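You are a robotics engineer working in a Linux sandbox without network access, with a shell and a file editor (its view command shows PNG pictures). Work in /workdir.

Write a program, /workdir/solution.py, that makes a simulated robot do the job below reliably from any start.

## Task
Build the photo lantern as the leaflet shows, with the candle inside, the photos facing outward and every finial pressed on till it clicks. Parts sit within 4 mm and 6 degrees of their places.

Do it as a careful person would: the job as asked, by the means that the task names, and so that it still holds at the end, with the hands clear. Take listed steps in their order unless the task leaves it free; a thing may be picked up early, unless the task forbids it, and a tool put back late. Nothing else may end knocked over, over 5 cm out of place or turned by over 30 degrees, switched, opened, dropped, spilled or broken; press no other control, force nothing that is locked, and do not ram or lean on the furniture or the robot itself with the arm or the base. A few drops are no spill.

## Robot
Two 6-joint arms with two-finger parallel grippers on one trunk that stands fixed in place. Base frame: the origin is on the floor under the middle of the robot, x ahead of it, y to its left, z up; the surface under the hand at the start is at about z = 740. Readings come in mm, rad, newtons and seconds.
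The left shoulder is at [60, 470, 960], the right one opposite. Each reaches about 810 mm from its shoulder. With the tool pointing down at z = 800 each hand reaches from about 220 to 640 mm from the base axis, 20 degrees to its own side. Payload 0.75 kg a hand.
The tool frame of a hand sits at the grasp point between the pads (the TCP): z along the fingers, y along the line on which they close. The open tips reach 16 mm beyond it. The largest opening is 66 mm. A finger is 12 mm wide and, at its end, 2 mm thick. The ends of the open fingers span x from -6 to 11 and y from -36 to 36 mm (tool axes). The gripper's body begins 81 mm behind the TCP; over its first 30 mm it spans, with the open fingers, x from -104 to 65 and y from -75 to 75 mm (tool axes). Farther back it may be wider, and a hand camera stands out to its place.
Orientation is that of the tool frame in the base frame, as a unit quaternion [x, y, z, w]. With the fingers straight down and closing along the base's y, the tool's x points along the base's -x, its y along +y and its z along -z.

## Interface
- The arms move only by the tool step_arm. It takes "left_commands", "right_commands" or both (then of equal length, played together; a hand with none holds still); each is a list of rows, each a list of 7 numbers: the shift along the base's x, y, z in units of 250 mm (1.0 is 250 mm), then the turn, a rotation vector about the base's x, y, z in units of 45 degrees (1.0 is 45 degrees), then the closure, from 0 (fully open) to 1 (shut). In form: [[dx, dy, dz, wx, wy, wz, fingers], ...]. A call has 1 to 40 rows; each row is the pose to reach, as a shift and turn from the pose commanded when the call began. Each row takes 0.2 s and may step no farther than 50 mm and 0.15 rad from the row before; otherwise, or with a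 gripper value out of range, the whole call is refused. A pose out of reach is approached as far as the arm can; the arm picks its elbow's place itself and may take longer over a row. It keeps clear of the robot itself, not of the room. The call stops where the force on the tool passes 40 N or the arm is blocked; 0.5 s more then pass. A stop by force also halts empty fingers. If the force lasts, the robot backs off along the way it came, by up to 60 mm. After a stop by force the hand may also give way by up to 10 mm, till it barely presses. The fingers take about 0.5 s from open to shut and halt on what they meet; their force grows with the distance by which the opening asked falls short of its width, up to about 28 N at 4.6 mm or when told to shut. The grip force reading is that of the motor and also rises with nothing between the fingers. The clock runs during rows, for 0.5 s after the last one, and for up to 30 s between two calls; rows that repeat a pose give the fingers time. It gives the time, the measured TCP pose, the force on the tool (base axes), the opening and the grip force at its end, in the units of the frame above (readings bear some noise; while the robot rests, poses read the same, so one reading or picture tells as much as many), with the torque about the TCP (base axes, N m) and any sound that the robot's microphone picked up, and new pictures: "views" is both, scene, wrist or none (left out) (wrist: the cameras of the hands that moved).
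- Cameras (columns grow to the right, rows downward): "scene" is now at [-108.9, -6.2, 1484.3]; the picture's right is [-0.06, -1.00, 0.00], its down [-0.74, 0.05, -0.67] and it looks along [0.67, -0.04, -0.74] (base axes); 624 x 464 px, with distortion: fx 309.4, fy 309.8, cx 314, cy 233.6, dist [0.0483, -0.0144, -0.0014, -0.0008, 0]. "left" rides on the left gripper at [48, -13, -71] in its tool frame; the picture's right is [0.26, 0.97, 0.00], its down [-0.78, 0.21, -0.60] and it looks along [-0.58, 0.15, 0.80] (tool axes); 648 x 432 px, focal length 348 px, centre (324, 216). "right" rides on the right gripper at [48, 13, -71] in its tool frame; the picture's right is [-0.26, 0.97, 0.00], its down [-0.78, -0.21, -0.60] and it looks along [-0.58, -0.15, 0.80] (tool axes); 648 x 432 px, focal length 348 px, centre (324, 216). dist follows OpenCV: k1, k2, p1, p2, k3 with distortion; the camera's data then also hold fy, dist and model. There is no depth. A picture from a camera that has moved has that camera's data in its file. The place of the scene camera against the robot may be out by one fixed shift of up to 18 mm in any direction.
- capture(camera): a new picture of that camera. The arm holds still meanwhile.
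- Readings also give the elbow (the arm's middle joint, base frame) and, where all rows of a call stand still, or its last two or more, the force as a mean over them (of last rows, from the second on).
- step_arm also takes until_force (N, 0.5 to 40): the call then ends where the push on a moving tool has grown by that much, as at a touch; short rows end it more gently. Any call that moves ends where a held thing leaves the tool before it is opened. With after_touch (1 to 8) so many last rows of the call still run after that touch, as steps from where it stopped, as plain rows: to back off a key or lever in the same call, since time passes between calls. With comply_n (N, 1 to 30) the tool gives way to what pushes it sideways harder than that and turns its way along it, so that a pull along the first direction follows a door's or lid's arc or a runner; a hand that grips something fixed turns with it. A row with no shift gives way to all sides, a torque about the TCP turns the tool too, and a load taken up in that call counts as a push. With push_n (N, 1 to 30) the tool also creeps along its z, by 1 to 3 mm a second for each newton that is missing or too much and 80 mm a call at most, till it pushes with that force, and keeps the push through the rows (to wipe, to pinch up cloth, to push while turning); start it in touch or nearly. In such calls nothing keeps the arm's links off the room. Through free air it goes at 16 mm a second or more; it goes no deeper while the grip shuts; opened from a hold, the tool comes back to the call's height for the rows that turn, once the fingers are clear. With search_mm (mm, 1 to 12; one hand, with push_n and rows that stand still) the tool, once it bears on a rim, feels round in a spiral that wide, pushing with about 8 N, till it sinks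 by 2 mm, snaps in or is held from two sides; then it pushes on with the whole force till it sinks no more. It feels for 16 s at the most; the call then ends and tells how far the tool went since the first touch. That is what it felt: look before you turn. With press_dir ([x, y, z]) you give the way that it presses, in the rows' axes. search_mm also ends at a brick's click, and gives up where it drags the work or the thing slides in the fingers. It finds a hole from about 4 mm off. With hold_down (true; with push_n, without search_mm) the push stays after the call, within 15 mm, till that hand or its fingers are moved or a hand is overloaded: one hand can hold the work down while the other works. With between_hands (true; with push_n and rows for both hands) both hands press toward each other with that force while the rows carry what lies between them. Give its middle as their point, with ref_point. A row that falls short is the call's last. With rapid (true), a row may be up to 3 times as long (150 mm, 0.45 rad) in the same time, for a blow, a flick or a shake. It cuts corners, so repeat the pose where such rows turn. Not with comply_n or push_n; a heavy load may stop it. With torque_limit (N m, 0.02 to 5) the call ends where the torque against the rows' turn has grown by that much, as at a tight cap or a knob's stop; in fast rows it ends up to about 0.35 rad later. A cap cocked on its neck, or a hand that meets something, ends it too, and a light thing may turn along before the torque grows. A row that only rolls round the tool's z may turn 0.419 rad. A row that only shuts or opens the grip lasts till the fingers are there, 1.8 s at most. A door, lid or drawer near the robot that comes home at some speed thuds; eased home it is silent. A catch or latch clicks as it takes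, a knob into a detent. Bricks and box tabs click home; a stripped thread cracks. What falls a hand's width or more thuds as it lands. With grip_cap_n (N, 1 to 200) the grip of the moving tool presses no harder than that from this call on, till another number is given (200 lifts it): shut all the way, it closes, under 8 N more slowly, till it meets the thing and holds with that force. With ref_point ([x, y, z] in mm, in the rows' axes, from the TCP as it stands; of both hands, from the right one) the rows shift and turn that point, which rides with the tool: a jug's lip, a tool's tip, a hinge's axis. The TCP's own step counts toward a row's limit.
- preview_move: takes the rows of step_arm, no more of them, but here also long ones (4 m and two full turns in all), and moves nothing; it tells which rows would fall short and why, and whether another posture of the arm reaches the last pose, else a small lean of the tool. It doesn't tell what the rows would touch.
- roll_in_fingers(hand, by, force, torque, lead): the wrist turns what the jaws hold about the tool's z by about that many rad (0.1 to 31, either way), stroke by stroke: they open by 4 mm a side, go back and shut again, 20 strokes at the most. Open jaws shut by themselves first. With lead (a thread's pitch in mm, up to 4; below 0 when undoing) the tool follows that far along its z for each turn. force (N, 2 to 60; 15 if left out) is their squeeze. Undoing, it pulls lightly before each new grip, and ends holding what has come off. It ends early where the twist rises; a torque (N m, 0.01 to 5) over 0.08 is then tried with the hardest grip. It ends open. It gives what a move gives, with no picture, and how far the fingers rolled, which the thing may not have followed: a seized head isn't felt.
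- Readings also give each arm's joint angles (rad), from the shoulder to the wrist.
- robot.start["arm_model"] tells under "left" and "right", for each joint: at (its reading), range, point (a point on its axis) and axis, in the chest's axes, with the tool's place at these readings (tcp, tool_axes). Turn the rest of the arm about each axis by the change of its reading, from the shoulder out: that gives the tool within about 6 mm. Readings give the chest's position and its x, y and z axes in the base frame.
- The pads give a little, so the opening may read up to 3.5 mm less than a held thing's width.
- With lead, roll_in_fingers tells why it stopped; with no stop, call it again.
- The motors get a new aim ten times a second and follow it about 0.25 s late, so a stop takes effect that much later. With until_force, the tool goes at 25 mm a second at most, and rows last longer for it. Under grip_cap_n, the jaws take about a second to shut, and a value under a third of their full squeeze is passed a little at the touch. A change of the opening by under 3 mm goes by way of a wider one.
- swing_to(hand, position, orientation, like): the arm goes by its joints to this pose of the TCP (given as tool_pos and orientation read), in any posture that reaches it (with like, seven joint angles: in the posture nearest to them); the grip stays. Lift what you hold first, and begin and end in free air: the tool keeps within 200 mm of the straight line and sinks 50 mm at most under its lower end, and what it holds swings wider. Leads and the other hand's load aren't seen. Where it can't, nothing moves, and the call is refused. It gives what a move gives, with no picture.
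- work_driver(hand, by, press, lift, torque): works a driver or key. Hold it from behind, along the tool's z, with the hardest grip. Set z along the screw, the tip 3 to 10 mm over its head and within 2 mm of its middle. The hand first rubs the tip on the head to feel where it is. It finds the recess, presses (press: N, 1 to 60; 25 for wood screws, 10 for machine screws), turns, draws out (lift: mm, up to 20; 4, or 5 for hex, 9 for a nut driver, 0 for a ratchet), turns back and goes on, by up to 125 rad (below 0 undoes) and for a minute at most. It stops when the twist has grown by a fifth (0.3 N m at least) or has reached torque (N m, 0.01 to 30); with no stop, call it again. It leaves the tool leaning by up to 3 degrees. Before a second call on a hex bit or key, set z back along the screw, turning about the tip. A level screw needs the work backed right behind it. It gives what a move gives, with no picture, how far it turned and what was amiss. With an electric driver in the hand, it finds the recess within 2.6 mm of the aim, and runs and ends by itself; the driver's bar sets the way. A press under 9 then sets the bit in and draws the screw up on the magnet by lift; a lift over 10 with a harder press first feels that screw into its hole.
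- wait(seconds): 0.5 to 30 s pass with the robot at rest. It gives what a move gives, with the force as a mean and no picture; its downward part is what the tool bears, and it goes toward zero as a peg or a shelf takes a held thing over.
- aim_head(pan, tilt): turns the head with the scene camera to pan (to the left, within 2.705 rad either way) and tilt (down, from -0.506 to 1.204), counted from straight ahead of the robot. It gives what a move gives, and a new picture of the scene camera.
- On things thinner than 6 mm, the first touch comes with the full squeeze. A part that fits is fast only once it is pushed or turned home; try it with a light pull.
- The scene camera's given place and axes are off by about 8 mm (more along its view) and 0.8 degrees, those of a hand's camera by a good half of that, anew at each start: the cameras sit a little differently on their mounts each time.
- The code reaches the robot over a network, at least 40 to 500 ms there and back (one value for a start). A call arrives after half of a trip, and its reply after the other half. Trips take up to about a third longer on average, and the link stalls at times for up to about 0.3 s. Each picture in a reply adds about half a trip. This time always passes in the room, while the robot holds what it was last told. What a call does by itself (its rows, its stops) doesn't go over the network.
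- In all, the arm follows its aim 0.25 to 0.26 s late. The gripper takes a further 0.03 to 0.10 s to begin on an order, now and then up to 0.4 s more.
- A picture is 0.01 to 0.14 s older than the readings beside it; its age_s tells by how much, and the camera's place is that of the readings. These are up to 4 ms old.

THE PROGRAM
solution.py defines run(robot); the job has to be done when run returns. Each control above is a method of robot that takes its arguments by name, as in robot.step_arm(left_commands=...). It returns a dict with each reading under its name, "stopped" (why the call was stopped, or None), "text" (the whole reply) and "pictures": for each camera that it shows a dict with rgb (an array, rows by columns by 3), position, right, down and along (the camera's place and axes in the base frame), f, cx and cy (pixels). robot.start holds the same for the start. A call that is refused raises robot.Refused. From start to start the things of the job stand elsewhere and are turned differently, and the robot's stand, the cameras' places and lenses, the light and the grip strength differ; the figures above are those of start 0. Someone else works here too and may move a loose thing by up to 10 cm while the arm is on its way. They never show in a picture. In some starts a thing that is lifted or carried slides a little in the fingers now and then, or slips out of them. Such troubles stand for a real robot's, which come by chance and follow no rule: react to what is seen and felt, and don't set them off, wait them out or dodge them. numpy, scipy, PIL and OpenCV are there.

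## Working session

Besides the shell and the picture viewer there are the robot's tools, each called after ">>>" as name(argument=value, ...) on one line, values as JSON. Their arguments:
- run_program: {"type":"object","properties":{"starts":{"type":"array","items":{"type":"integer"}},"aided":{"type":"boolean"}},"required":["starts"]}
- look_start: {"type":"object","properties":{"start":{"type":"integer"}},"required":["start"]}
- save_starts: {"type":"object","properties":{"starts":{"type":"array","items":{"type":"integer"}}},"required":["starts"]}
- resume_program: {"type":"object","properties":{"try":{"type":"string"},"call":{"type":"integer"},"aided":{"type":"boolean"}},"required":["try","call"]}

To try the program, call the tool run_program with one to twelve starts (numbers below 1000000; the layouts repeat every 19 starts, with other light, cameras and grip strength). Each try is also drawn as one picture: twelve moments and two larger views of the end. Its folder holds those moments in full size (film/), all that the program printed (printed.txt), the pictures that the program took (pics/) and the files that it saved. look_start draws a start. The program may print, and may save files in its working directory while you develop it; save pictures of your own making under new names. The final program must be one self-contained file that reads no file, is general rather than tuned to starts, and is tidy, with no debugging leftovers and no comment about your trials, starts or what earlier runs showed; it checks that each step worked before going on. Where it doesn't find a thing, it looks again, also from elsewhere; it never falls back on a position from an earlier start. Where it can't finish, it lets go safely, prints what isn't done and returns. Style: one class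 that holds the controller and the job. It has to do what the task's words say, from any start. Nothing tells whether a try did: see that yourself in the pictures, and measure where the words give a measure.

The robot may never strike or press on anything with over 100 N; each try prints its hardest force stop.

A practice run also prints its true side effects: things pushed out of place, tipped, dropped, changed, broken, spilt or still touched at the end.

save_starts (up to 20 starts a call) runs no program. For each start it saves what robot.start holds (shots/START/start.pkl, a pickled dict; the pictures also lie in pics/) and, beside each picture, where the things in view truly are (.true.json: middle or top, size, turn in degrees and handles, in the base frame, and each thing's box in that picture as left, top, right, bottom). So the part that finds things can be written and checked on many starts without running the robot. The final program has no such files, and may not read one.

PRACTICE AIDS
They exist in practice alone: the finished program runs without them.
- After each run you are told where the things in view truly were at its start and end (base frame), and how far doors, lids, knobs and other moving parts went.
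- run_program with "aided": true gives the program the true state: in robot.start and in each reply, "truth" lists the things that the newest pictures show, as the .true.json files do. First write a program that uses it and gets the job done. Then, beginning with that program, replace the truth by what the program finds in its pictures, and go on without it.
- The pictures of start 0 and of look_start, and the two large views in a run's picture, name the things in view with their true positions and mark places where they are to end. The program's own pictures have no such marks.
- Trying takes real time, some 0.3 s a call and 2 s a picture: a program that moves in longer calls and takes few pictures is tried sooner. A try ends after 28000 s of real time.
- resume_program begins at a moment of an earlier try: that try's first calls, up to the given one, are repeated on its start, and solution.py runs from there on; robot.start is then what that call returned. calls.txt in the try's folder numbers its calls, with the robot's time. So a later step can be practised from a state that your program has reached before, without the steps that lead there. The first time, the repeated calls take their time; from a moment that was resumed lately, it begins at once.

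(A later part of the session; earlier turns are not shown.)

```bash
cd /workdir && cat src/40_control*
```

```text
# ---------------------------------------------------------------- the job

def new_part(name, model, holder=None, seat=None):
    """A part stands free at its pose, or has a seat in a holder, or is held with a grasp (its pose in the tool)."""
    return SimpleNamespace(name=name, model=model, pose=None, holder=holder, seat=seat, grasp=None, grip=None,
                           goal=None, end=None, seen_by=None, spot=0)


def new_grip(width, opening, height, reach, tilts, spin=0.0, drop=0.0):
    """A way to hold a part: the pads lie at a height on it, reach beyond the TCP, and the tool leans by one of tilts.

    For each degree beyond the first tilt they lie lower by drop, so that the hand's camera still sees the part's foot.
    """
    return SimpleNamespace(width=width, opening=opening, height=height, reach=reach, tilts=tilts, spin=spin, drop=drop)


GENTLY = np.zeros(3)
PILLAR_GRIP = new_grip(12, 27, 80, 4, (10, 6, 14, 18, 22, 26, 30), drop=1.5)
CANDLE_GRIP = new_grip(41, 57, CANDLE_BODY - 9, 9, (5, 0, 10, 15, 22, 30, 38, 45, 52))
KNOB_GRIP = new_grip(38, 56, TOP_HEIGHT + 11, 9, (0, 5, 10, 15))
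SLIDE_GRIP = new_grip(8, 22, SLIDE_LENGTH - 4, 10, (18, 14, 22, 26, 30, 34, 38, 42), np.pi)
FINIAL_GRIP = new_grip(18, 30, 10, 11, (20, 10, 0, 28, 35, 42))


def grasp_of(grip, tilt):
    """The pose of a held part in the tool frame."""
    height = grip.height - grip.drop * max(0, tilt - grip.tilts[0])
    return inverse(pointing(height * UP, grip.spin, tilt * DEG) @ shift(-PAD_MIDDLE, 0, -grip.reach))


def turned_alike(part, pose):
    """The poses in which a part looks as it does in this one."""
    return [pose @ turn_z(2 * np.pi * k / part.model.symmetry) for k in range(part.model.symmetry)]


def tool_poses(part, pose, grasp):
    return [alike @ inverse(grasp) for alike in turned_alike(part, pose)]


def nearest(poses, pose):
    return min(poses, key=lambda other: np.linalg.norm(gap(pose, other)[3:]))


class LanternBuilder:
    """Drives the two arms, keeps track of the parts and builds the lantern."""

    def __init__(self, robot):
        self.robot = robot
        self.left, self.right = self.arms = [
            SimpleNamespace(name=hand, errors=np.zeros(15), skew=np.zeros(3), skews=[], way=np.zeros(6), closure=0.0,
                            held=None, parked=False, calibrated=False) for hand in SIDE]
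        self.clicks = 0
        self.note(robot.start)
        for arm in self.arms:
            self.note_picture(arm, robot.start["pictures"][arm.name])
            arm.aim = arm.joints + sag(arm.joints)[0]
        self.base, self.top, self.candle = new_part("base", BASE), new_part("top", TOP), new_part("candle", CANDLE)
        self.leaflet = new_part("leaflet", LEAFLET)
        self.pillar_rack, self.slide_rack = new_part("pillar rack", PILLAR_RACK), new_part("slide rack", SLIDE_RACK)
        self.pillars = [new_part(f"pillar {k + 1}", PILLAR, self.pillar_rack, seat) for k, seat in enumerate(PILLAR_PLACES)]
        self.slides = [new_part(f"slide {k + 1}", ANY_SLIDE, self.slide_rack, seat) for k, seat in enumerate(SLIDE_PLACES)]
        self.finials = [new_part(f"finial {k + 1}", FINIAL) for k in range(6)]
        self.parts = [self.base, self.top, self.candle, self.leaflet, self.pillar_rack, self.slide_rack,
                      *self.pillars, *self.slides, *self.finials]
        self.sightings = []
        self.scene_shift = np.zeros(3)
        self.mat = None

    # ------------------------------------------------------------ moving

    def note(self, reply):
        """Takes in the arms' readings."""
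        self.clicks += "click" in reply["text"]
        for arm in self.arms:
            arm.reading = shift(reply[arm.name + "_tool_pos"])
            arm.reading[:3, :3] = Rotation.from_quat(reply[arm.name + "_orientation"]).as_matrix()
            arm.joints = backward(arm.name, shift(arm.skew) @ arm.reading)
            arm.opening = reply[arm.name + "_opening"]
            if arm.held:
                arm.held.pose = tool_of(arm) @ arm.held.grasp

    def note_picture(self, arm, picture):
        """Takes in a hand camera's place, which is finer than the tool's reading and shows how far that is off."""
        tool = given_pose(picture) @ inverse(MOUNTS[arm.name])
        arm.skews.append(place(tool) - place(arm.reading))
        arm.skew, arm.joints = np.median(arm.skews, 0), backward(arm.name, tool)

    def command(self, arm, aims):
        """Orders the joints to one aim after another; returns why the arm stopped short, if it did."""
        arm.parked = False
        first = gap(forward(arm.name, arm.aim), forward(arm.name, aims[0]))
        count = int(max(np.linalg.norm(first[:3]) / 40, np.linalg.norm(first[3:]) / 0.12))
        aims = [arm.aim + (aims[0] - arm.aim) * (k + 1) / (count + 1) for k in range(count)] + list(aims)
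        for batch in np.array_split(aims, range(len(aims) % 28 or 28, len(aims), 28)):
            steps = [gap(forward(arm.name, arm.aim), forward(arm.name, aim)) for aim in batch]
            rows = [[*map(float, step / np.repeat([250, 45 * DEG], 3)), arm.closure] for step in steps]
            self.reply = self.robot.step_arm(**{arm.name + "_commands": rows})
            self.note(self.reply)
            arm.aim = batch[-1].copy()
            trouble = self.reply["stopped"] or next((key for key in self.reply if "out of reach" in key), None)
            if trouble:
                arm.aim, arm.way = arm.joints + sag(arm.joints)[0], np.zeros(6)
                return trouble
        return None

    def drive(self, arm, path, force=None):
        """Follows joint angles, leading each joint by its sag. With a force, the fingertips push so hard on the way.

        Without one, the way is through free air, and the arm learns from its miss.
        """
        aims, start, last = [], arm.joints, arm.joints
        for joints in path:
            arm.way = np.clip(arm.way + (joints - last) / 1e-3, -1, 1)
            weight, friction = sag(joints)
            aims.append(joints + weight + arm.way * friction + (0 if force is None else strain(arm.name, joints, 12 * UP, force)))
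            last = joints
        trouble = self.command(arm, aims)
        if force is None:
            if trouble:
                raise RuntimeError(f"the {arm.name} arm was stopped on its way ({trouble})")
            arm.aim -= 0.6 * (np.abs(last - start) > 0.015) * np.clip(last - arm.joints, -0.02, 0.02)

    def glide(self, arm, goal, pace=25.0, force=None):
        """Moves the tool in a straight line, by about pace a row."""
        self.drive(arm, paced(arm, straight(arm, tool_of(arm), goal, pace)), force)

    def travel(self, arm, goal):
        """Moves the tool to a pose by the lowest way that is clear of everything."""
        start, points = tool_of(arm), self.body(arm, loaded=True)
        wide, tight = self.ground(16), self.ground(2)
        ways = []
        for height in np.arange(min(start[2, 3], goal[2, 3]), max(start[2, 3], goal[2, 3], 1110), 20.0):
            up = straight(arm, start, raised(start, max(height - start[2, 3], 0)))
            down = straight(arm, raised(goal, max(height - goal[2, 3], 0)), goal)
            across = [up[-1] + (down[0] - up[-1]) * share for share in np.linspace(0, 1, 30)]
            room = min([headroom(wide, carry(tool_of(arm, joints), points)) - 12 for joints in across]
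                       + [headroom(tight, carry(tool_of(arm, joints), points)) + 5 for joints in up[1:] + down[:-1]])
            ways.append((room, up + down))
            if room > 0:
                break
        self.drive(arm, paced(arm, max(ways, key=lambda way: way[0])[1]))

    def park(self, arm):
        """Takes an arm out of the other's way and out of the head's view."""
        if not arm.parked:
            self.travel(arm, pointing(shoulder(arm.name) + (240, 0, 120), 0, 0))
            arm.parked = True

    def make_way(self, arm):
        self.park(self.right if arm is self.left else self.left)

    def align(self, arm, goal, within=0.8, angle=0.4 * DEG, tries=3):
        """Brings the tool closely to a pose: every joint steps back, upward, and comes in again from the same side."""
        for _ in range(tries):
            miss = gap(tool_of(arm), goal)
            if np.linalg.norm(miss[:3]) < within and np.linalg.norm(miss[3:]) < angle:
                return
            end = joints_for(arm, goal)
            back = joints_for(arm, raised(goal, 7)) - end
            back = np.where(back > 0, 1, -1) * np.maximum(np.abs(back), 0.016)
            back[[0, 3, 5]] = -0.012, 0.02, 0.02
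            self.drive(arm, [end + back * share for share in (1, 1, 0.7, 0.45, 0.25, 0.1, 0.03, 0, 0)], GENTLY)
            arm.aim -= 0.6 * np.clip(end - arm.joints, -0.02, 0.02)

    def land(self, arm, point, goal, swing=0.012):
        """With the wrist still, brings a point of the tool to a goal from above and from one side; returns where it is."""
        joints = arm.joints.copy()
        for _ in range(3):
            moves = np.linalg.inv(slopes(arm.name, joints + arm.errors[:6], point)[:, :3])
            joints[:3] += moves @ (goal - carry(tool_of(arm, joints), point))
        down = moves @ -UP
        weight, friction = (share[:3] for share in sag(joints))
        side = 1.0 if swing else np.clip((joints[0] - arm.joints[0]) / 1e-3, -1, 1)
        way = np.r_[side, np.sign(down[1:])]
        rows = [(7, 1, -1)] * 4 + [(6, 0.6, 1), (4.8, 0.33, 1), (3.6, 0.16, 1), (2.4, 0.06, 1), (1.3, 0, 1), (0.5, 0, 1)] + [(0, 0, 1)] * 2
        aims = [np.r_[joints[:3] + weight - down * height - (swing * back, 0, 0) + way * friction * (sign if swing else 1, sign, sign),
                      arm.aim[3:]] for height, back, sign in rows]
        aims[0][0] = aims[1][0] = arm.aim[0]
        if not self.command(arm, aims):
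            arm.way[:3] = way
            arm.aim[:3] -= 0.35 * np.clip(joints - arm.joints, -0.008, 0.008)[:3] * (swing > 0, 1, 1)
        return carry(tool_of(arm), point)

    def descend(self, arm, point, depth):
        """Goes on straight down after a landing, with the waist at rest; returns where the point got to."""
        down = np.r_[np.linalg.solve(slopes(arm.name, arm.joints + arm.errors[:6], point)[:, :3], -UP), 0, 0, 0]
        start = arm.aim - np.eye(6)[0] * arm.way * sag(arm.joints)[1]
        arm.way[0] = 0
        self.command(arm, [start + down * sunk_by for sunk_by in np.r_[np.arange(1.0, depth, 1.3), depth, depth]])
        return carry(tool_of(arm), point)

    def feel_for(self, arm, point, mouth, doubt, catch, depth, tries, swing=0.012):
        """Taps where a hole most likely is till the point sinks in. Doubt and catch go along mouth's x and y."""
        line = np.arange(-8, 8.1, 0.2)
        spots = np.stack(np.meshgrid(line, line), -1)
        chance = np.exp(-0.5 * ((spots / doubt) ** 2).sum(2)) + 0.02 * np.exp(-0.5 * ((spots / doubt / 2.5) ** 2).sum(2))
        for _ in range(tries):
            gain = cv2.GaussianBlur(chance, (0, 0), catch[0] / 0.3, sigmaY=catch[1] / 0.3)
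            spot = spots.reshape(-1, 2)[gain.argmax()]
            for least in (0.7, 0.6, 0.45, 0.3, 0.0):
                landing = carry(inverse(mouth), self.land(arm, point, carry(mouth, (*spot, 2.5)), swing))
                if gain.flat[np.linalg.norm(spots - landing[:2], axis=2).argmin()] >= least * gain.max():
                    break
            height = carry(inverse(mouth), self.descend(arm, point, landing[2] + depth))[2]
            if -0.5 * depth <= height < -0.15 * depth:
                height = carry(inverse(mouth), self.descend(arm, point, depth))[2]
            if height < -0.5 * depth:
                return True
            chance *= 1 - 0.85 * np.exp(-(((spots - landing[:2]) / catch) ** 2).sum(2) ** 2)
        return False

    def relax(self, arm):
        """Lets the joints stand without pressing on anything."""
        arm.way = np.zeros(6)
        self.command(arm, [arm.joints + sag(arm.joints)[0]] * 2)

    def set_fingers(self, arm, opening):
        arm.closure = float(np.clip(1 - opening / OPENING, 0, 1))
        parked = arm.parked
        self.command(arm, [arm.aim] * 2)
        arm.parked = parked

    # ------------------------------------------------------------ choosing poses

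    def solids(self, skip=()):
        return [corners for part in self.parts if part.pose is not None and part.grasp is None and part not in skip
                for corners in solids_of(part.model, part.pose)]

    def ground(self, margin, skip=(), extra=()):
        return height_map(self.solids(skip) + list(extra), margin)

    def body(self, arm, opening=None, loaded=False):
        """Points on a hand, and on what it holds, in its tool frame."""
        points = hand_points(arm.name, max(arm.opening, OPENING * (1 - arm.closure)) if opening is None else opening)
        return np.concatenate([points, carry(arm.held.grasp, bulk(arm.held.model))]) if loaded and arm.held else points

    def judge(self, arm, opening, skip=(), extra=(), margins=(3, 10), lift=25.0, care=0.0):
        """A function that tells how awkward a tool pose is: infinite if out of reach or if the hand hits something.

        Care counts against a stretched arm, whose moves are less exact.
        """
        points = self.body(arm, opening)
        tight, wide = (self.ground(margin, skip, extra) for margin in margins)

        def effort(pose):
            q = joints_for(arm, pose)
            if not reachable(arm, q) or joints_for(arm, raised(pose, lift))[2] < 0.45:
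                return np.inf
            world = carry(pose, points)
            if headroom(tight, world) < 0.5:
                return np.inf
            return (abs(q[3]) + 0.2 * abs(q[5]) + 2 * max(0, 0.95 - q[2]) + 2 * max(0, 0.7 - q[4])
                    + care * max(0, 1.2 - q[2]) + 0.8 * (headroom(wide, world) < 0.5))
        return effort

    def viewpoints(self, arm, part, distances, tilts, swings, rolls=(0,), margin=24, point=None, extra=()):
        """The clear poses from which a hand's camera has a part between the fingers, the easiest first."""
        effort = self.judge(arm, OPENING, (), extra, (margin, margin + 10), 0)
        others = self.ground(6, self.family(part))
        if point is None:
            point = carry(part.pose, (0, 0, part.model.solids[0][:, 2].max() * (1.0 if part.model.rims is not None else 0.5)))
            point[2] += 25 * (part in (self.pillar_rack, self.slide_rack))
        sight, poses = np.array([0, -0.253, 0.967]), []
        for distance, tilt, swing, roll in product(distances, tilts, swings, rolls):
            attitude = pointing((0, 0, 0), bearing(arm.name, point) + swing * DEG, tilt * DEG, roll * DEG)
            camera = attitude @ true_mount(arm.name, arm.errors)
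            pose = shift(point - carry(camera, sight * distance)) @ attitude
            cost = effort(pose) + (distance - distances[0]) / 60 + abs(tilt - tilts[0]) / 25
            if cost < np.inf and effort(raised(pose, -15)) < np.inf:
                ray = carry(pose @ true_mount(arm.name, arm.errors), np.outer(np.arange(0, distance, 5), sight))
                poses.append((cost + 4 * (headroom(others, ray) < 0), pose))
        return [pose for _, pose in sorted(poses, key=lambda entry: entry[0])]

    def easiest(self, effort, part, pose, grasp):
        """The least effort with which a part can be held at a pose, however turned, and the tool's pose for it."""
        return min(((effort(tool), tool) for tool in tool_poses(part, pose, grasp)), key=lambda entry: entry[0])

    def plan(self, arms, part, grip, goal=None, extra=(), lift=25.0):
        """The arm, the grasp and the tool pose with which a part is best taken, and brought to a goal; or None.

        The extra solids stand at the goal or, without one, at the part.
        """
        plans = []
        for arm in arms:
            effort = self.judge(arm, grip.opening, [part], extra if goal is None else ())
            at_goal = self.judge(arm, grip.opening, [part], extra, (1, 8), lift, 4.0)
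            for tilt in grip.tilts:
                grasp = grasp_of(grip, tilt)
                cost, tool = self.easiest(effort, part, self.expected(part), grasp)
                more, end = (0.0, None) if cost == np.inf or goal is None else self.easiest(at_goal, part, goal, grasp)
                cost += more + abs(tilt - grip.tilts[0]) / 12 + 0.5 * ((part.holder or part).seen_by != arm.name)
                plans.append(SimpleNamespace(cost=cost, arm=arm, grasp=grasp, tool=tool, end=end, grip=grip))
        best = min(plans, key=lambda plan: plan.cost)
        return best if best.cost < np.inf else None
```

```bash
cd /workdir && cat src/50_looking*
```

```text
    # ------------------------------------------------------------ keeping track of the parts

    def family(self, part):
        return [part] + [other for other in self.parts if other.holder is part]

    def expected(self, part):
        """Where a part should be: upright on the table, or in its seat."""
        return levelled(part.pose, TABLE) if part.holder is None else self.expected(part.holder) @ part.seat

    def settle(self, part, pose, seen_by=None):
        """Notes where a part is; what sits in it goes along, and so does the lantern under its top."""
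        if part is self.top and part.holder:
            self.settle(self.base, pose @ inverse(TOP_SEAT))
        part.pose, part.seen_by = pose, seen_by
        for other in self.family(part)[1:]:
            other.pose = pose @ other.seat

    def visible(self, part):
        """A part's model without what is sunk into its holder."""
        if part in self.slides and part.holder is self.base:
            return shape(part.model.colour, part.model.solids[1])
        return sunk(part.model, RACK_HEIGHT - 6) if part.holder and part.seat[2, 3] < 10 else part.model

    def group(self, part):
        """The models by which a part is known, with their poses in its frame."""
        if part in (self.pillar_rack, self.slide_rack):
            return [(part.model, np.eye(4))] * 3 + [(self.visible(other), other.seat) for other in self.family(part)[1:]]
        return alone(self.visible(part))

    def blind(self, view, part):
        """The pixels in which other things may stand before a part."""
        plate, eye = part.model.rims is not None, place(view.pose)
        floor = part.pose[2, 3] + (part.model.rims[0, 0, 2] + 1 if plate else 3)
        reach = apart(eye, place(part.pose)) + (PLATE_RADIUS if plate else 0)
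        others = [other for other in self.parts
                  if other.pose is not None and other is not part and other is not part.holder and (plate or other.holder is not part)]
        return cover(view, [np.maximum(corners, (-np.inf, -np.inf, floor)) for other in others
                            for corners in solids_of(other.model, other.pose)
                            if corners[:, 2].max() > floor and apart(eye, corners.mean(0)) < reach])

    def snap(self, arm):
        """A view from a hand's camera."""
        picture = self.robot.capture(camera=arm.name)["pictures"][arm.name]
        self.note_picture(arm, picture)
        tool = tool_of(arm)
        view = make_view(picture, tool @ true_mount(arm.name, arm.errors))
        view.hidden = cover(view, [carry(tool, finger(arm.opening, side)) for side in (1, -1)], 2 if arm.calibrated else 15)
        view.hand = arm.name
        return view

    def find(self, view, part, span):
        """Looks for a part within a span of where it should be, notes its pose and tells whether it was there."""
        guess, hidden, model = self.expected(part), self.blind(view, part), self.visible(part)
        if model.rims is not None:
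            found = find_plate(view, model, guess, spread([span / 3, span / 3, 1.2], [0.25, 0.25, min(span / 5, 9)]), hidden)
        else:
            group, rack = self.group(part), part in (self.pillar_rack, self.slide_rack)
            for step in (6.0, 2.0)[span < 12:]:
                turns = np.arange(-3, 4) * step / 3 * DEG if rack else (0.0,)
                guess = best_match(view, group, poses_around(guess, span, step, turns), hidden, step + 1)[0]
                span = 6
            if rack:
                hidden = cover(view, [corners for other, seat in group[3:] for corners in solids_of(other, guess @ seat)], 4) | hidden
            leans = (2.0, 0.3, 1.0) if part in self.slides else (0.6, 0.6, 0.01) if part in self.pillars else (0.1, 0.1, 2.0 if rack else 0.01)
            found = fit(view, model, guess, spread([3, 3, 1], leans, guess), hidden)
        share, count = (0.5, 12) if model.rims is None else (0.65, 60) if span > 8 else (0.75, 25)
        there = found.share > share and found.count >= count
        if there:
            self.settle(part, found.pose, view.hand)
        return there

    def see_held(self, arm, view):
        """Measures how a part lies between the pads, where it can only slide and swivel."""
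        part, tool = arm.held, tool_of(arm)
        pads = carry(tool, (PAD_MIDDLE, 0, part.grip.reach))
        guess = tool @ part.grasp
        doubt = spread([2, 0.5, 2], [0.6, 2, 0.6], tool, place(guess) - pads)
        if part.model.rims is not None:
            found = find_plate(view, part.model, guess, doubt)
        elif (found := fit(view, part.model, guess, doubt)).share < 0.75:
            steps = product(np.arange(-6, 7, 2.0), np.arange(-10, 11, 2.5), np.arange(-12, 13, 1.5) * DEG)
            grip = shift(PAD_MIDDLE, 0, part.grip.reach)
            slips = np.array([tool @ grip @ shift(x, 0, z) @ turn_y(angle) @ inverse(grip) @ part.grasp for x, z, angle in steps])
            start = best_match(view, alone(part.model), slips, None, 3)[0]
            found = max(found, fit(view, part.model, start, doubt), key=lambda found: found.share)
        if found.share > 0.5:
            part.pose, part.grasp = found.pose, inverse(tool) @ found.pose
        return found.share > 0.5

    def note_found(self, part, found, least):
        """Takes the best of some candidates for a part, if its place isn't known or is far from there."""
        if found and found[0][1] > least and part.grasp is None:
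            if part.pose is None:
                self.settle(part, found[0][0])
            elif apart(place(part.pose), place(found[0][0])) > 25:
                self.settle(part, nearest(turned_alike(part, found[0][0]), part.pose))

    def spot_small_parts(self, view):
        loose = [part for part in (self.candle, *self.finials) if part.holder is None and part.grasp is None]
        if self.candle in loose:
            self.note_found(self.candle, candidates(view, self.mat, alone(CANDLE), (0.0,), 1, 40, cover(view, self.solids(loose), 0)), 0.25)
        flame = [] if self.candle.pose is None else [carry(self.candle.pose, lathe([(12, 40), (12, CANDLE_LENGTH + 4)]))]
        hidden = cover(view, self.solids([part for part in loose if part is not self.candle]) + flame, 0)
        self.note_finials([pose for pose, score in candidates(view, self.mat, alone(FINIAL), (0.0,), 6, 25, hidden) if score > 0.3])

    def survey(self):
        """Finds with the head's camera where the things stand that aren't known or have been moved."""
        for arm in self.arms:
            self.park(arm)
        if self.mat is None:
            self.robot.aim_head(pan=0.0, tilt=0.85)
        picture = self.robot.capture(camera="scene")["pictures"]["scene"]
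        view = make_view(picture, shift(self.scene_shift) @ given_pose(picture))
        self.mat = mat_outline(view)
        self.note_found(self.leaflet, candidates(view, self.mat, alone(LEAFLET), np.arange(-25, 26, 5) * DEG, 1, 60), 0.15)
        for rack in (self.pillar_rack, self.slide_rack):
            if len(self.family(rack)) > 1:
                self.note_found(rack, candidates(view, self.mat, self.group(rack), np.arange(-135, -44, 6) * DEG, 1, 60), 0.18)
        turns = np.arange(0, 60, 10) * DEG
        if self.top.holder:
            self.note_found(self.base, candidates(view, self.mat, [(TOP, TOP_SEAT)], turns, 1, 150), 0.3)
        else:
            plates = [entry for entry in candidates(view, self.mat, alone(BASE), turns, 2, 150) if entry[1] > 0.25]
            plates.sort(key=lambda entry: -is_thick(view, entry[0]))
            self.note_found(self.base, plates[:1], 0.25)
            self.note_found(self.top, [best_match(view, alone(TOP), poses_around(pose, 30, 3), None, 1.2) for pose, _ in plates[1:]], 0.25)
        self.spot_small_parts(view)
        for slide in self.slides:
            if slide.model is ANY_SLIDE and slide.pose is not None:
                spots = project(view, carry(slide.pose, filled((-20, 20), (0, 0), (102, 122), 4)))
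                slide.model = SLIDES[max(SLIDES, key=lambda colour: sample(likeness(view, colour), spots, 0).mean())]

    def search(self, part):
        """Looks for a small part that the head can't see, with the hands' cameras from all over the table."""
        for x, y in product((600, 400), (330, -330, 110, -110, 550, -550)):
            arm, point = self.left if y > 0 else self.right, np.array([x, y, TABLE])
            poses = self.viewpoints(arm, self.leaflet, (330, 380), (0, 10, 20), (0, 25, -25), point=point)
            if poses and part.pose is None:
                self.make_way(arm)
                self.travel(arm, poses[0])
                self.spot_small_parts(self.snap(arm))
        if part.pose is None:
            raise RuntimeError(f"the {part.name} is nowhere to be seen")

    def note_finials(self, poses):
        """Gives each finial seen anew to one whose place isn't known, or else to the nearest one that wasn't seen."""
        spare = [part for part in self.finials if part.holder is None and part.grasp is None]
        new = []
        for pose in poses:
            same = [part for part in self.finials if part.pose is not None and apart(place(part.pose), place(pose)) < 22]
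            spare = [part for part in spare if part not in same[:1]]
            new += [] if same else [pose]
        for pose in new[:len(spare)]:
            part = min(spare, key=lambda part: 120 if part.pose is None else apart(place(part.pose), place(pose)))
            spare.remove(part)
            self.settle(part, pose)

    def locate(self, arm, part):
        """Finds a part with a hand's camera, from elsewhere if need be."""
        self.make_way(arm)
        near = 170 if part in (self.candle, *self.finials) else 215 if part.model.rims is not None else 250
        poses = self.viewpoints(arm, part, (near, near + 40, near + 80), (5, -8, 15, 25, 35), (0, 25, -25, 50, -50))
        if not arm.held:
            self.set_fingers(arm, OPENING)
        for _ in range(2):
            if not poses:
                break
            self.travel(arm, poses[0])
            view = self.snap(arm)
            if self.find(view, part, 36) or self.find(view, part, 110):
                return
            poses = [pose for pose in poses if np.linalg.norm(gap(pose, poses[0])[3:]) > 20 * DEG]
        raise RuntimeError(f"the {part.name} is not where it was")

    def learn_arm(self, arm, plate, count):
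        """Looks at a plate from several postures, to learn how the arm and its camera truly stand."""
        poses = self.viewpoints(arm, plate, (215, 255), (5, -10, 18, 30), (0, 35, -35, 60, -60), (0, 70, -70), 30)
        if len(poses) < 2 * count:
            return
        self.make_way(arm)
        self.set_fingers(arm, OPENING)
        options, taken = [joints_for(arm, pose) for pose in poses], [s.joints for s in self.sightings if s.hand == arm.name]
        for _ in range(count):
            novelty = [min([np.linalg.norm((joints - other) * (1, 1, 0.5, 1.5, 1.5, 0.7)) for other in taken] + [2])
                       - 0.5 * rank / len(options) - 0.4 * abs(joints[3]) for rank, joints in enumerate(options)]
            self.travel(arm, tool_of(arm, options.pop(int(np.argmax(novelty)))))
            taken.append(arm.joints)
            self.sight(arm, plate)
        arm.calibrated = sum(s.hand == arm.name for s in self.sightings) >= 4

    def sight(self, arm, plate):
        """Adds a plate's pose in one picture to what is known about an arm's errors."""
        view, own = self.snap(arm), sum(s.hand == arm.name for s in self.sightings)
        guess = self.expected(plate)
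        doubt = spread([28, 28, 20], [6, 6, 9]) if own == 0 or not plate.seen_by else spread([14, 14, 10], [3, 3, 4])
        found = find_plate(view, plate.model, guess, doubt, self.blind(view, plate))
        if found.share < 0.55 or found.count < 150:
            return
        if own > 2 and apart(place(found.pose), place(guess)) > 12:
            plate.spot += 1
        self.sightings.append(SimpleNamespace(hand=arm.name, joints=arm.joints, plate=inverse(view.pose) @ found.pose,
                                              doubt=found.doubt, spot=(plate.name, plate.spot), height=TABLE))
        errors = calibrate(self.sightings, {other.name: other.errors for other in self.arms})[0]
        for other in self.arms:
            other.errors = errors[other.name]
        self.settle(plate, levelled(tool_of(arm) @ true_mount(arm.name, arm.errors) @ self.sightings[-1].plate, TABLE), arm.name)
```

```bash
cd /workdir && cat src/60_job* src/90_main*
```

```text
    # ------------------------------------------------------------ handling

    def above(self, part, grasp):
        """By how much a hand must rise from a grasp to be clear of the part."""
        return max(40.0, part.model.height - carry(inverse(grasp), 16 * UP)[2] + 8)

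    def take_hold(self, part, plan):
        """Looks at a part from just above and grips it."""
        arm, grip = plan.arm, plan.grip
        self.make_way(arm)
        self.set_fingers(arm, grip.opening)
        self.travel(arm, raised(plan.tool, self.above(part, plan.grasp)))
        if not self.find(self.snap(arm), part, 10):
            raise RuntimeError(f"the {part.name} is not where it was")
        goal = nearest(tool_poses(part, part.pose, plan.grasp), plan.tool)
        self.glide(arm, goal, 14)
        self.align(arm, goal, 1.8, 1.2 * DEG, 2)
        self.relax(arm)
        self.set_fingers(arm, 0)
        tool = tool_of(arm)
        if not -4.5 < arm.opening - grip.width < 2.5:
            self.set_fingers(arm, grip.opening)
            self.glide(arm, raised(tool, self.above(part, plan.grasp)))
            raise RuntimeError(f"the fingers missed the {part.name}")
        return nudged(plan.grasp, gap(plan.grasp, inverse(tool) @ goal @ plan.grasp) * (1, 0, 1, 0, 1, 0))

    def pick(self, part, plan, lift):
        """Grips a part and lifts it along its own axis."""
        part.grasp = self.take_hold(part, plan)
        plan.arm.held, part.grip, part.end, part.holder = part, plan.grip, plan.end, None
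        self.glide(plan.arm, shift(part.pose[:3, 2] * lift) @ tool_of(plan.arm), 10)

    def ready(self, part, grip, goal, arms=None, extra=(), lift=25.0):
        """Plans how to take a part, once the arm that is to do it has seen it."""
        for _ in range(3):
            plan = self.plan(arms or [arm for arm in self.arms if arm.calibrated], part, grip, goal, extra, lift)
            target = part.holder or part
            if plan and target.seen_by == plan.arm.name:
                return plan
            arm = plan.arm if plan else min(arms or self.arms, key=lambda arm: apart(shoulder(arm.name), place(part.pose)))
            if not plan and target.seen_by:
                break
            self.locate(arm, target)
        return None

    def fetch(self, parts, seats, grip, arms, lift):
        """Picks up the first of some parts that can be brought to one of some seats, unless one is held already."""
        for arm in self.arms:
            if arm.held:
                return arm
        for part, seat in product(parts, seats):
            plan = self.ready(part, grip, self.expected(self.base) @ seat, arms, (), lift)
            if plan:
                part.goal = seat
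                self.pick(part, plan, 35)
                return plan.arm
        raise RuntimeError(f"the {parts[0].name} can't be brought to its place")

    def holding_at(self, arm, pose):
        """The tool pose, nearest to the planned one, that puts the held part at a pose."""
        return nearest(tool_poses(arm.held, pose, arm.held.grasp), arm.held.end)

    def bring(self, arm, goal, height, plate):
        """Carries the held part to where the hand's camera sees its goal, and its foot against a plain ground."""
        part, tool = arm.held, self.holding_at(arm, raised(goal, height))
        ahead, eye = -level(yaw(tool)), place(tool @ MOUNTS[arm.name]) - place(tool @ part.grasp)
        short = np.clip((eye[2] + 20) * np.tan(np.pi - lean(tool) + 14 * DEG) + eye @ ahead, 20, 130)
        effort, ground = self.judge(arm, part.grip.width, lift=0), self.ground(8)
        edges, options = carry(plate.pose, plate.model.rims[:, 0]), []
        for back, side, up in product((0, 12, 24, -12), (0, 12, -12, 24, -24), (0, 25, 60, 110)):
            pose = shift(-ahead * (short + back) + np.cross(UP, ahead) * side + up * UP) @ tool
            foot = place(pose @ part.grasp)
            plain = np.linalg.norm(edges - (foot - eye * (foot[2] - edges[0, 2]) / eye[2]), axis=1).min()
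            cost = effort(pose) + max(0, 14 - plain) / 4 + np.linalg.norm([back, side, up]) / 30
            options.append((cost if headroom(ground, carry(pose @ part.grasp, bulk(part.model))) > 8 else np.inf, pose))
        cost, pose = min(options, key=lambda option: option[0])
        self.travel(arm, pose if cost < np.inf else tool)
        view = self.snap(arm)
        if not self.see_held(arm, view):
            raise RuntimeError(f"the {part.name} is not seen in the fingers")
        if not self.find(view, plate, 6) and not self.find(view, plate, 30):
            raise RuntimeError(f"the {plate.name} is not where it was")

    def hover(self, arm, pose, angle):
        """Brings the held part near a pose, and to within an angle of its attitude."""
        goal = self.holding_at(arm, pose)
        rise = tool_of(arm)[2, 3] - goal[2, 3]
        if rise > 25:
            self.travel(arm, goal)
        else:
            self.glide(arm, goal, 14)
        self.align(arm, goal, 3.5, angle)

    def sink_in(self, arm, plate, depth, doubt, catch, angle, skid=0.0):
        """Brings the held part upright over its seat and feels for the way in, which begins depth above the seat.

        A tap makes the foot skid outward, so it is aimed that much short.
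        """
        part = arm.held
        for widen in (1.0, 1.3, 1.7, 2.2):
            self.bring(arm, self.expected(self.base) @ part.goal, depth + 20, plate)
            self.hover(arm, raised(levelled(self.base.pose) @ part.goal, depth + 8), angle)
            self.find(self.snap(arm), plate, 6)
            mouth = shift(carry(self.base.pose @ part.goal, depth * UP)) @ turn_z(yaw(tool_of(arm))) @ shift(skid, 0, 0)
            if self.feel_for(arm, place(part.grasp), mouth, widen * np.array(doubt), catch, min(depth, 5), 5):
                return
            self.glide(arm, raised(tool_of(arm), 15), 8, GENTLY)
        raise RuntimeError(f"the {part.name} did not go in")

    def push_home(self, arm, goal, force):
        """Moves the held part straight down to its goal and presses; returns by how much it stays too high."""
        end = raised(tool_of(arm), goal[2, 3] - arm.held.pose[2, 3] - 1.5)
        self.glide(arm, end, 3, GENTLY)
        if force:
            self.drive(arm, [joints_for(arm, end)] * 3, -force * UP)
        return arm.held.pose[2, 3] - goal[2, 3]

    def let_go(self, arm):
        """Opens the fingers on a part that stands on the table or in its seat in the lantern, and lifts them off."""
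        part, lift = arm.held, self.above(arm.held, arm.held.grasp)
        self.relax(arm)
        arm.held, part.grasp = None, None
        part.holder, part.seat = None if part.goal is None else self.base, part.goal
        part.pose = self.expected(part)
        self.set_fingers(arm, part.grip.opening - 3)
        self.glide(arm, raised(tool_of(arm), lift), 14)

    def excess(self, arm, part):
        """How much too high a part stands in its seat, as the hand's camera above it sees it; None if it isn't seen."""
        view = self.snap(arm)
        self.find(view, self.top if self.top.holder and part is not self.top else self.base, 6)
        guess, model, hidden = part.holder.pose @ part.seat, self.visible(part), self.blind(view, part)
        start = best_match(view, alone(model), poses_around(guess, 2, 2, lifts=np.arange(-2, 18.0)), hidden, 3)[0]
        found = fit(view, model, guess, spread([0.5, 0.5, 6], [0.7, 0.7, 0.5]), hidden, start)
        return found.pose[2, 3] - guess[2, 3] if found.share > 0.5 else None

    def seat(self, arm, force):
        """Pushes the held part home and lets go of it."""
        part = arm.held
        self.push_home(arm, self.base.pose @ part.goal, force)
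        self.let_go(arm)
        self.excess(arm, part)

    def put_aside(self, part, grip, keep_out):
        """Moves a small part to a free spot near an arm, outside some solids."""
        plan = self.ready(part, grip, None)
        if plan is None:
            raise RuntimeError(f"the {part.name} is out of reach")
        arm = plan.arm
        solids = [footprint(corners) for corners in self.solids([part]) + keep_out]
        spots = [np.array([x, y, TABLE]) for x in np.arange(260, 640, 15.0) for y in np.arange(-620, 621, 15.0)]
        costs = [(2 * max(0, 75 + max(inside(corners, spot) for corners in solids)) + 4 * max(0, 35 - inside(self.mat, spot))
                  + abs(apart(shoulder(arm.name), spot) - 420) / 4 + apart(spot, place(part.pose)) / 20, *spot) for spot in spots]
        for _, *spot in sorted(costs)[:200:8]:
            plan = self.plan([arm], part, grip, shift(spot), keep_out[:1])
            if plan:
                part.goal = None
                self.pick(part, plan, 30)
                self.travel(arm, self.holding_at(arm, raised(shift(spot), 15)))
                self.push_home(arm, shift(spot), 0)
                return self.let_go(arm)
        raise RuntimeError(f"there is no room for the {part.name}")

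    # ------------------------------------------------------------ the base

    def get_bearings(self):
        """Finds the parts, and learns the arms' errors on the two plates."""
        self.survey()
        missing = [part.name for part in self.parts if part.pose is None and part not in (self.candle, *self.finials)]
        if missing:
            raise RuntimeError("not found: " + ", ".join(missing))
        plates = (self.top, self.base)
        rough = [place(plate.pose) for plate in plates]
        self.learn_arm(self.left, self.top, 4)
        for arm in self.arms:
            self.learn_arm(arm, self.base, 5)
        offsets = [(place(plate.pose) - spot) * (1, 1, 0) for plate, spot in zip(plates, rough) if plate.seen_by]
        if not offsets:
            raise RuntimeError("the hands' cameras found neither plate")
        self.scene_shift += np.mean(offsets, 0)
        self.mat += np.mean(offsets, 0)
        for part in self.parts:
            if part.pose is not None and not part.seen_by and not part.holder:
                self.settle(part, shift(np.mean(offsets, 0)) @ part.pose)
        for arm, rack in ((self.right, self.slide_rack), (self.left, self.pillar_rack)):
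            if arm.calibrated:
                self.locate(arm, rack)
        self.search(self.candle)

    def work_way(self):
        """The way along which the base can be slid to where both arms work best on it."""
        start = place(self.base.pose)
        small = [part for part in (self.candle, *self.finials) if part.pose is not None]
        large = [footprint(corners) for corners in self.solids([self.base, *small, *self.pillars, *self.slides])]

        def room(spot):
            return -max(inside(corners, spot) for corners in large)

        def way_to(spot, bend):
            via = (start + spot) / 2 + bend * np.cross(UP, spot - start)
            return np.concatenate([np.linspace(start, via, 5), np.linspace(via, spot, 5)[1:]])

        def spot_cost(spot):
            left, right = (apart(shoulder(hand), spot) for hand in SIDE)
            return (2 * max(0, left - 555) + max(0, right - 570) + 0.05 * (left + right) + 0.6 * max(0, 160 - room(spot))
                    + 20 * max(0, 120 - room(spot)) + 20 * max(0, 75 - inside(self.mat, spot)) + 0.03 * apart(start, spot)
                    + 8 * sum(apart(place(part.pose), spot) < 160 for part in small))

        spots = sorted((np.array([x, y, TABLE]) for x in np.arange(340, 540, 8.0) for y in np.arange(-100, 220, 8.0)), key=spot_cost)
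        ways = [(spot_cost(spot) + 10 * abs(bend) + 20 * max(0, min(122, room(start)) - min(map(room, way_to(spot, bend)[1:-1]))),
                 way_to(spot, bend)) for spot in spots[:250] for bend in (0, 0.15, -0.15, 0.3, -0.3)]
        return min(ways, key=lambda entry: entry[0])[1]

    def bring_base(self):
        """Slides the base to where both arms reach it, once the small parts are out of its way."""
        way = self.work_way()
        lantern = lathe([(PLATE_RADIUS + 10, 0), (PLATE_RADIUS + 10, 165)]) + way[-1]
        swept = np.concatenate([lathe([(PLATE_RADIUS + 8, 1)]) + spot for spot in way])
        for part, grip in [(self.candle, CANDLE_GRIP)] + [(finial, FINIAL_GRIP) for finial in self.finials]:
            if part.pose is not None and (inside(footprint(swept), place(part.pose)) > -grip.width / 2 - 8 or (
                    apart(place(part.pose), way[-1]) < 200 and not self.plan(self.arms, part, grip, None, [lantern]))):
                self.put_aside(part, grip, [lantern, swept])
        for _ in range(3):
            if apart(place(self.base.pose), way[-1]) > 12:
                self.slide_base(way)
                way = np.linspace(place(self.expected(self.base)), way[-1], 3)
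        for arm in self.arms:
            self.learn_arm(arm, self.base, 4 if arm.calibrated else 7)
            if not arm.calibrated:
                raise RuntimeError(f"the {arm.name} hand's camera did not find the base")

    def slide_base(self, way):
        """Drags the base by the fingertips, set into its recess."""
        opening, plans = 22, []
        for arm, tilt, swing in product(self.arms, (0, 8, 16, 24, 32), (0, 20, -20, 40, -40)):
            if arm.calibrated:
                effort = self.judge(arm, opening, [self.base])
                attitude = pointing(place(CANDLE_SEAT), bearing(arm.name, way[-1]) + swing * DEG, tilt * DEG) @ shift(-3, 0, -17.5)
                plans.append((max(effort(shift(spot) @ attitude) for spot in way) + tilt / 10, arm, attitude))
        cost, arm, attitude = min(plans, key=lambda plan: plan[0])
        if cost == np.inf:
            raise RuntimeError("the base is out of reach")
        self.make_way(arm)
        self.set_fingers(arm, opening)
        self.travel(arm, raised(shift(place(self.base.pose)) @ attitude, 60))
        if not self.find(self.snap(arm), self.base, 15):
            raise RuntimeError("the base is not where it was")
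        start = place(self.base.pose)
        depth = (start[2] - TABLE - 1) * UP
        self.glide(arm, raised(shift(start) @ attitude, 12), 20)
        self.glide(arm, raised(shift(start) @ attitude, -1), 4, -1.5 * UP)
        for before, spot in zip((start, way[len(way) // 2]), (way[len(way) // 2], way[-1])):
            along = (spot - before) / np.linalg.norm(spot - before)
            self.glide(arm, shift(spot + depth + 9 * along) @ attitude, 8, 3.5 * along - 1.5 * UP)
        self.glide(arm, shift(way[-1] + 3 * UP) @ attitude, 10, GENTLY)
        self.glide(arm, raised(tool_of(arm), 60), 14)
        self.base.spot += 1
        self.settle(self.base, shift(way[-1]) @ turn_z(yaw(self.base.pose)))
        self.locate(arm, self.base)

    # ------------------------------------------------------------ pillars, candle and top

    def free_seats(self, seats, arm):
        """The seats that no part has taken, the farthest from an arm first."""
        return sorted((seat for seat in seats if not any(part.seat is seat for part in self.parts)),
                      key=lambda seat: -apart(shoulder(arm.name), place(self.base.pose @ seat)))

    def set_pillar(self):
        """Sets the nearest pillar of the rack into the farthest free hole."""
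        pillars = sorted(self.family(self.pillar_rack)[1:], key=lambda part: apart(shoulder("left"), place(part.pose)))
        arm = self.fetch(pillars, self.free_seats(PILLAR_SEATS, self.left), PILLAR_GRIP, [self.left], 45)
        self.sink_in(arm, self.base, HOLE_DEPTH, (0.7, 0.4), (1.2, 1.0), 0.8 * DEG, 0.6)
        self.seat(arm, 0)

    def set_candle(self):
        """Sets the candle into the recess, from a spot near an arm if it stands too far for an upright hand."""
        upright = SimpleNamespace(**{**vars(CANDLE_GRIP), "tilts": CANDLE_GRIP.tilts[:5]})
        if self.candle.grasp is None and not self.ready(self.candle, upright, self.expected(self.base) @ CANDLE_SEAT):
            self.put_aside(self.candle, CANDLE_GRIP, [lathe([(PLATE_RADIUS + 10, 0), (PLATE_RADIUS + 10, 165)]) + place(self.base.pose)])
        arm = self.fetch([self.candle], [CANDLE_SEAT], upright, None, 25)
        self.sink_in(arm, self.base, RECESS_DEPTH, (0.7, 0.4), (1.0, 0.8), 1.0 * DEG, 0.4)
        self.seat(arm, 0)

    def set_top(self):
        """Lowers the top onto the six pins."""
        arm, pin = self.left, PILLAR_LENGTH - PILLAR_SHOULDER
        if not arm.held:
            self.locate(arm, self.base)
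        self.fetch([self.top], [TOP_SEAT], KNOB_GRIP, [arm], 40)
        goal = levelled(self.base.pose) @ TOP_SEAT
        self.travel(arm, self.holding_at(arm, raised(goal, pin + 15)))
        self.see_held(arm, self.snap(arm))
        self.hover(arm, raised(goal, pin + 6), 0.45 * DEG)
        if not self.feel_for(arm, place(self.top.grasp), raised(goal, pin), (1.5, 1.5), (1.8, 1.8), 9, 6):
            raise RuntimeError("the top did not go onto the pins")
        self.seat(arm, 5)

    # ------------------------------------------------------------ slides

    def turn_lantern(self, heading):
        """Turns the lantern on the table by its knob."""
        arm = self.left
        for _ in range(5):
            angle = wrap(heading - yaw(self.base.pose))
            if abs(angle) < 7 * DEG:
                return
            angle, top = np.clip(angle, -80 * DEG, 80 * DEG), self.expected(self.top)
            effort, plans = self.judge(arm, KNOB_GRIP.opening, [self.top], lift=40), []
            for tilt in KNOB_GRIP.tilts:
                grasp = grasp_of(KNOB_GRIP, tilt)
                for tools in zip(*(tool_poses(self.top, top @ turn_z(angle * share), grasp) for share in (0, 0.5, 1))):
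                    plans.append(SimpleNamespace(cost=max(map(effort, tools)) + tilt / 12, arm=arm, grasp=grasp, tool=tools[0], grip=KNOB_GRIP))
            plan = min(plans, key=lambda plan: plan.cost)
            if plan.cost == np.inf:
                raise RuntimeError("the lantern's knob is out of reach")
            self.take_hold(self.top, plan)
            top, start, turned = levelled(self.top.pose), tool_of(arm), 0.0
            asked = 0.0
            while abs(angle - turned) > 3 * DEG and abs(asked) < abs(angle) + 25 * DEG:
                asked += angle - turned
                self.glide(arm, top @ turn_z(asked) @ inverse(top) @ start, 16, GENTLY)
                turned = gap(start, tool_of(arm))[5]
            self.relax(arm)
            self.settle(self.top, levelled(tool_of(arm) @ inverse(start) @ top))
            self.set_fingers(arm, KNOB_GRIP.opening)
            self.glide(arm, raised(tool_of(arm), 45), 14)
            view = self.snap(arm)
            if not self.find(view, self.top, 12) and not self.find(view, self.top, 30):
                raise RuntimeError("the lantern is not where it was turned to")
        raise RuntimeError("the lantern does not turn")

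    def take_post(self, seat):
        """Puts the left hand's camera where it sees the face of a slide that the right hand brings to a seat."""
        goal, grasp = self.expected(self.base) @ seat, self.right.held.grasp
        hand = carry(goal @ inverse(grasp), self.body(self.right))
        poses = self.viewpoints(self.left, self.base, (350, 380, 410), (25, 18, 32), (15, 0, 30, -15), (0,), 30, place(goal), [hand + 130 * UP])
        if not poses:
            raise RuntimeError("the left hand finds no place to watch from")
        self.set_fingers(self.left, OPENING)
        self.travel(self.left, poses[0])

    def watch(self, plate, pivot):
        """Measures with the left camera how the held slide stands against a plate; it is surest at the height pivot."""
        slide, tool, view = self.right.held, tool_of(self.right), self.snap(self.left)
        view.hidden = cover(view, [carry(tool, finger(self.right.opening, side)) for side in (1, -1)], 4)
        found = find_plate(view, plate.model, plate.pose, spread([5, 5, 3], [0.6, 0.6, 1.5]), self.blind(view, plate))
        if found.share < 0.6 or found.count < 40:
            raise RuntimeError(f"the {plate.name} is not where it was")
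        view.pose = plate.pose @ inverse(found.pose) @ view.pose
        ledge = carry(self.base.pose @ slide.goal @ shift(0, -8, SLIDE_BODY), block(100, 16, -TOP_HEIGHT, 0))
        doubt = spread([1.5, 0.5, 1.5], [0.4, 1.0, 0.5], slide.pose, (slide.pose[2, 3] - pivot) * UP)
        found = fit(view, slide.model, slide.pose, doubt, cover(view, [ledge], 1))
        if found.share < 0.45:
            raise RuntimeError(f"the {slide.name} is not seen in the fingers")
        slide.pose, slide.grasp = found.pose, inverse(tool) @ found.pose

    def thread_slide(self, arm):
        """Puts the held slide into the top's slot: first the near corner, then the rest of its foot."""
        slide, corner, slant = arm.held, shift(SLIDE_WIDTH / 2, 0, 0), turn_y(5 * DEG)
        for _ in range(4):
            self.bring(arm, self.expected(self.base) @ slide.goal, SLIDE_BODY + 22, self.top)
            mouth = raised(levelled(self.base.pose) @ slide.goal, SLIDE_BODY) @ shift(SLOT_LENGTH / 2 - 3.5, 0, 0)
            self.hover(arm, raised(mouth, 8) @ slant @ inverse(corner), 0.7 * DEG)
            self.find(self.snap(arm), self.top, 6)
            self.watch(self.top, slide.pose[2, 3])
            mouth = raised(levelled(self.base.pose) @ slide.goal, SLIDE_BODY) @ shift(SLOT_LENGTH / 2 - 3.5, 0, 0)
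            if self.feel_for(arm, place(slide.grasp @ corner), mouth, (0.5, 0.5), (2.5, 0.65), 4, 5):
                attitude = shift(-place(slide.pose @ corner)) @ tool_of(arm)
                path = [joints_for(arm, shift(carry(mouth, (along, 0, -down))) @ attitude)
                        for along, down in ((1.5, 3.5), (3, 3.5), (4, 3.5), (4.5, 4), (4.5, 5), (4.5, 7), (4.5, 9), (4, 11), (3.5, 13), (3.5, 13))]
                self.drive(arm, path, GENTLY)
                if carry(inverse(mouth), place(slide.pose @ corner))[2] < -8.5:
                    return
            self.glide(arm, raised(tool_of(arm), 20), 8, GENTLY)
        raise RuntimeError(f"the {slide.name} did not go into the top's slot")

    def lower_slide(self, arm):
        """Lowers the threaded slide between the pillars and feels for the base's slot."""
        slide = arm.held
        mouth = levelled(self.base.pose @ slide.goal, self.base.pose[2, 3] + BASE_HEIGHT)
        self.glide(arm, self.holding_at(arm, raised(mouth, 85)), 5, GENTLY)
        for _ in range(5):
            self.glide(arm, self.holding_at(arm, raised(mouth, 6)), 8, GENTLY)
            self.watch(self.base, self.top.pose[2, 3])
            if apart(place(slide.pose), place(mouth)) < 2.5:
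                if self.feel_for(arm, place(slide.grasp), mouth, (0.4, 0.7), (0.9, 1.4), 4, 3, 0):
                    return
            self.glide(arm, self.holding_at(arm, raised(mouth, 30)), 8, GENTLY)
        raise RuntimeError(f"the {slide.name} did not go into the base's slot")

    def set_slide(self, seat, colour):
        """Turns a seat to the side where the right hand holds a slide with its photo outward, and drops one in."""
        centre = place(self.base.pose)
        ahead = bearing("right", centre) + np.arcsin(SLOT_CIRCLE / apart(shoulder("right"), centre))
        self.turn_lantern(ahead + np.pi - yaw(seat))
        slides = [slide for slide in self.family(self.slide_rack)[1:] if slide.model.colour == colour]
        slides.sort(key=lambda slide: apart(shoulder("right"), place(slide.pose)))
        arm = self.fetch(slides, [seat], SLIDE_GRIP, [self.right], SLIDE_BODY + 12)
        self.take_post(seat)
        self.thread_slide(arm)
        self.lower_slide(arm)
        self.seat(arm, 0)

    # ------------------------------------------------------------ finials

    def set_finial(self):
        """Presses a finial onto a free pin till it clicks."""
        loose = [part for part in self.finials if part.holder is None]
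        if all(part.pose is None for part in loose):
            self.survey()
        if all(part.pose is None for part in loose):
            self.search(loose[0])
        finial = max((part for part in loose if part.pose is not None), key=lambda part: (part.grasp is not None, part.pose[1, 3]))
        seats = self.free_seats(FINIAL_SEATS, self.right)
        if finial.grasp is None and not any(self.ready(finial, FINIAL_GRIP, self.expected(self.base) @ seat, lift=35) for seat in seats):
            aside = bearing("right" if finial.pose[1, 3] < 0 else "left", place(self.base.pose)) + 2 * SIXTH
            self.turn_lantern(aside - np.arctan2(seats[0][1, 3], seats[0][0, 3]))
        arm = self.fetch([finial], seats, FINIAL_GRIP, None, 35)
        clicks = self.clicks
        self.sink_in(arm, self.top, PILLAR_LENGTH - PILLAR_SHOULDER - TOP_HEIGHT, (0.8, 0.8), (1.8, 1.8), 1.2 * DEG)
        end = joints_for(arm, raised(tool_of(arm), (self.base.pose @ finial.goal)[2, 3] - finial.pose[2, 3]))
        for force in (0, 4, 8, 12, 16, 20, 25, 30):
            if self.clicks == clicks:
                self.drive(arm, [end] * 3, -force * UP)
        self.let_go(arm)
        self.excess(arm, finial)
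        if self.clicks == clicks:
            print(f"the {finial.name} did not click")

    # ------------------------------------------------------------ the whole job

    def recover(self):
        """Gets the hands clear and finds out anew where things are."""
        for arm in self.arms:
            if not arm.parked:
                self.relax(arm)
        self.survey()
        for part in self.parts:
            part.seen_by = None

    def attempt(self, step, *arguments):
        for left in (2, 1, 0):
            try:
                return step(*arguments)
            except (RuntimeError, self.robot.Refused) as trouble:
                if not left:
                    raise
                print(f"Trying again: {trouble}")
                self.recover()

    def build(self):
        self.attempt(self.get_bearings)
        self.attempt(self.bring_base)
        for _ in self.pillars:
            self.attempt(self.set_pillar)
        self.attempt(self.set_candle)
        self.attempt(self.set_top)
        home = yaw(self.base.pose)
        front = round((np.pi - home) / SIXTH - 0.5)
        for k, colour in enumerate(SLIDE_ORDER):
            self.attempt(self.set_slide, SLIDE_SEATS[(front + k) % 6], colour)
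        for _ in self.finials:
            self.attempt(self.set_finial)
        self.attempt(self.turn_lantern, home)
        for arm in self.arms:
            self.park(arm)


def run(robot):
    LanternBuilder(robot).build()
```

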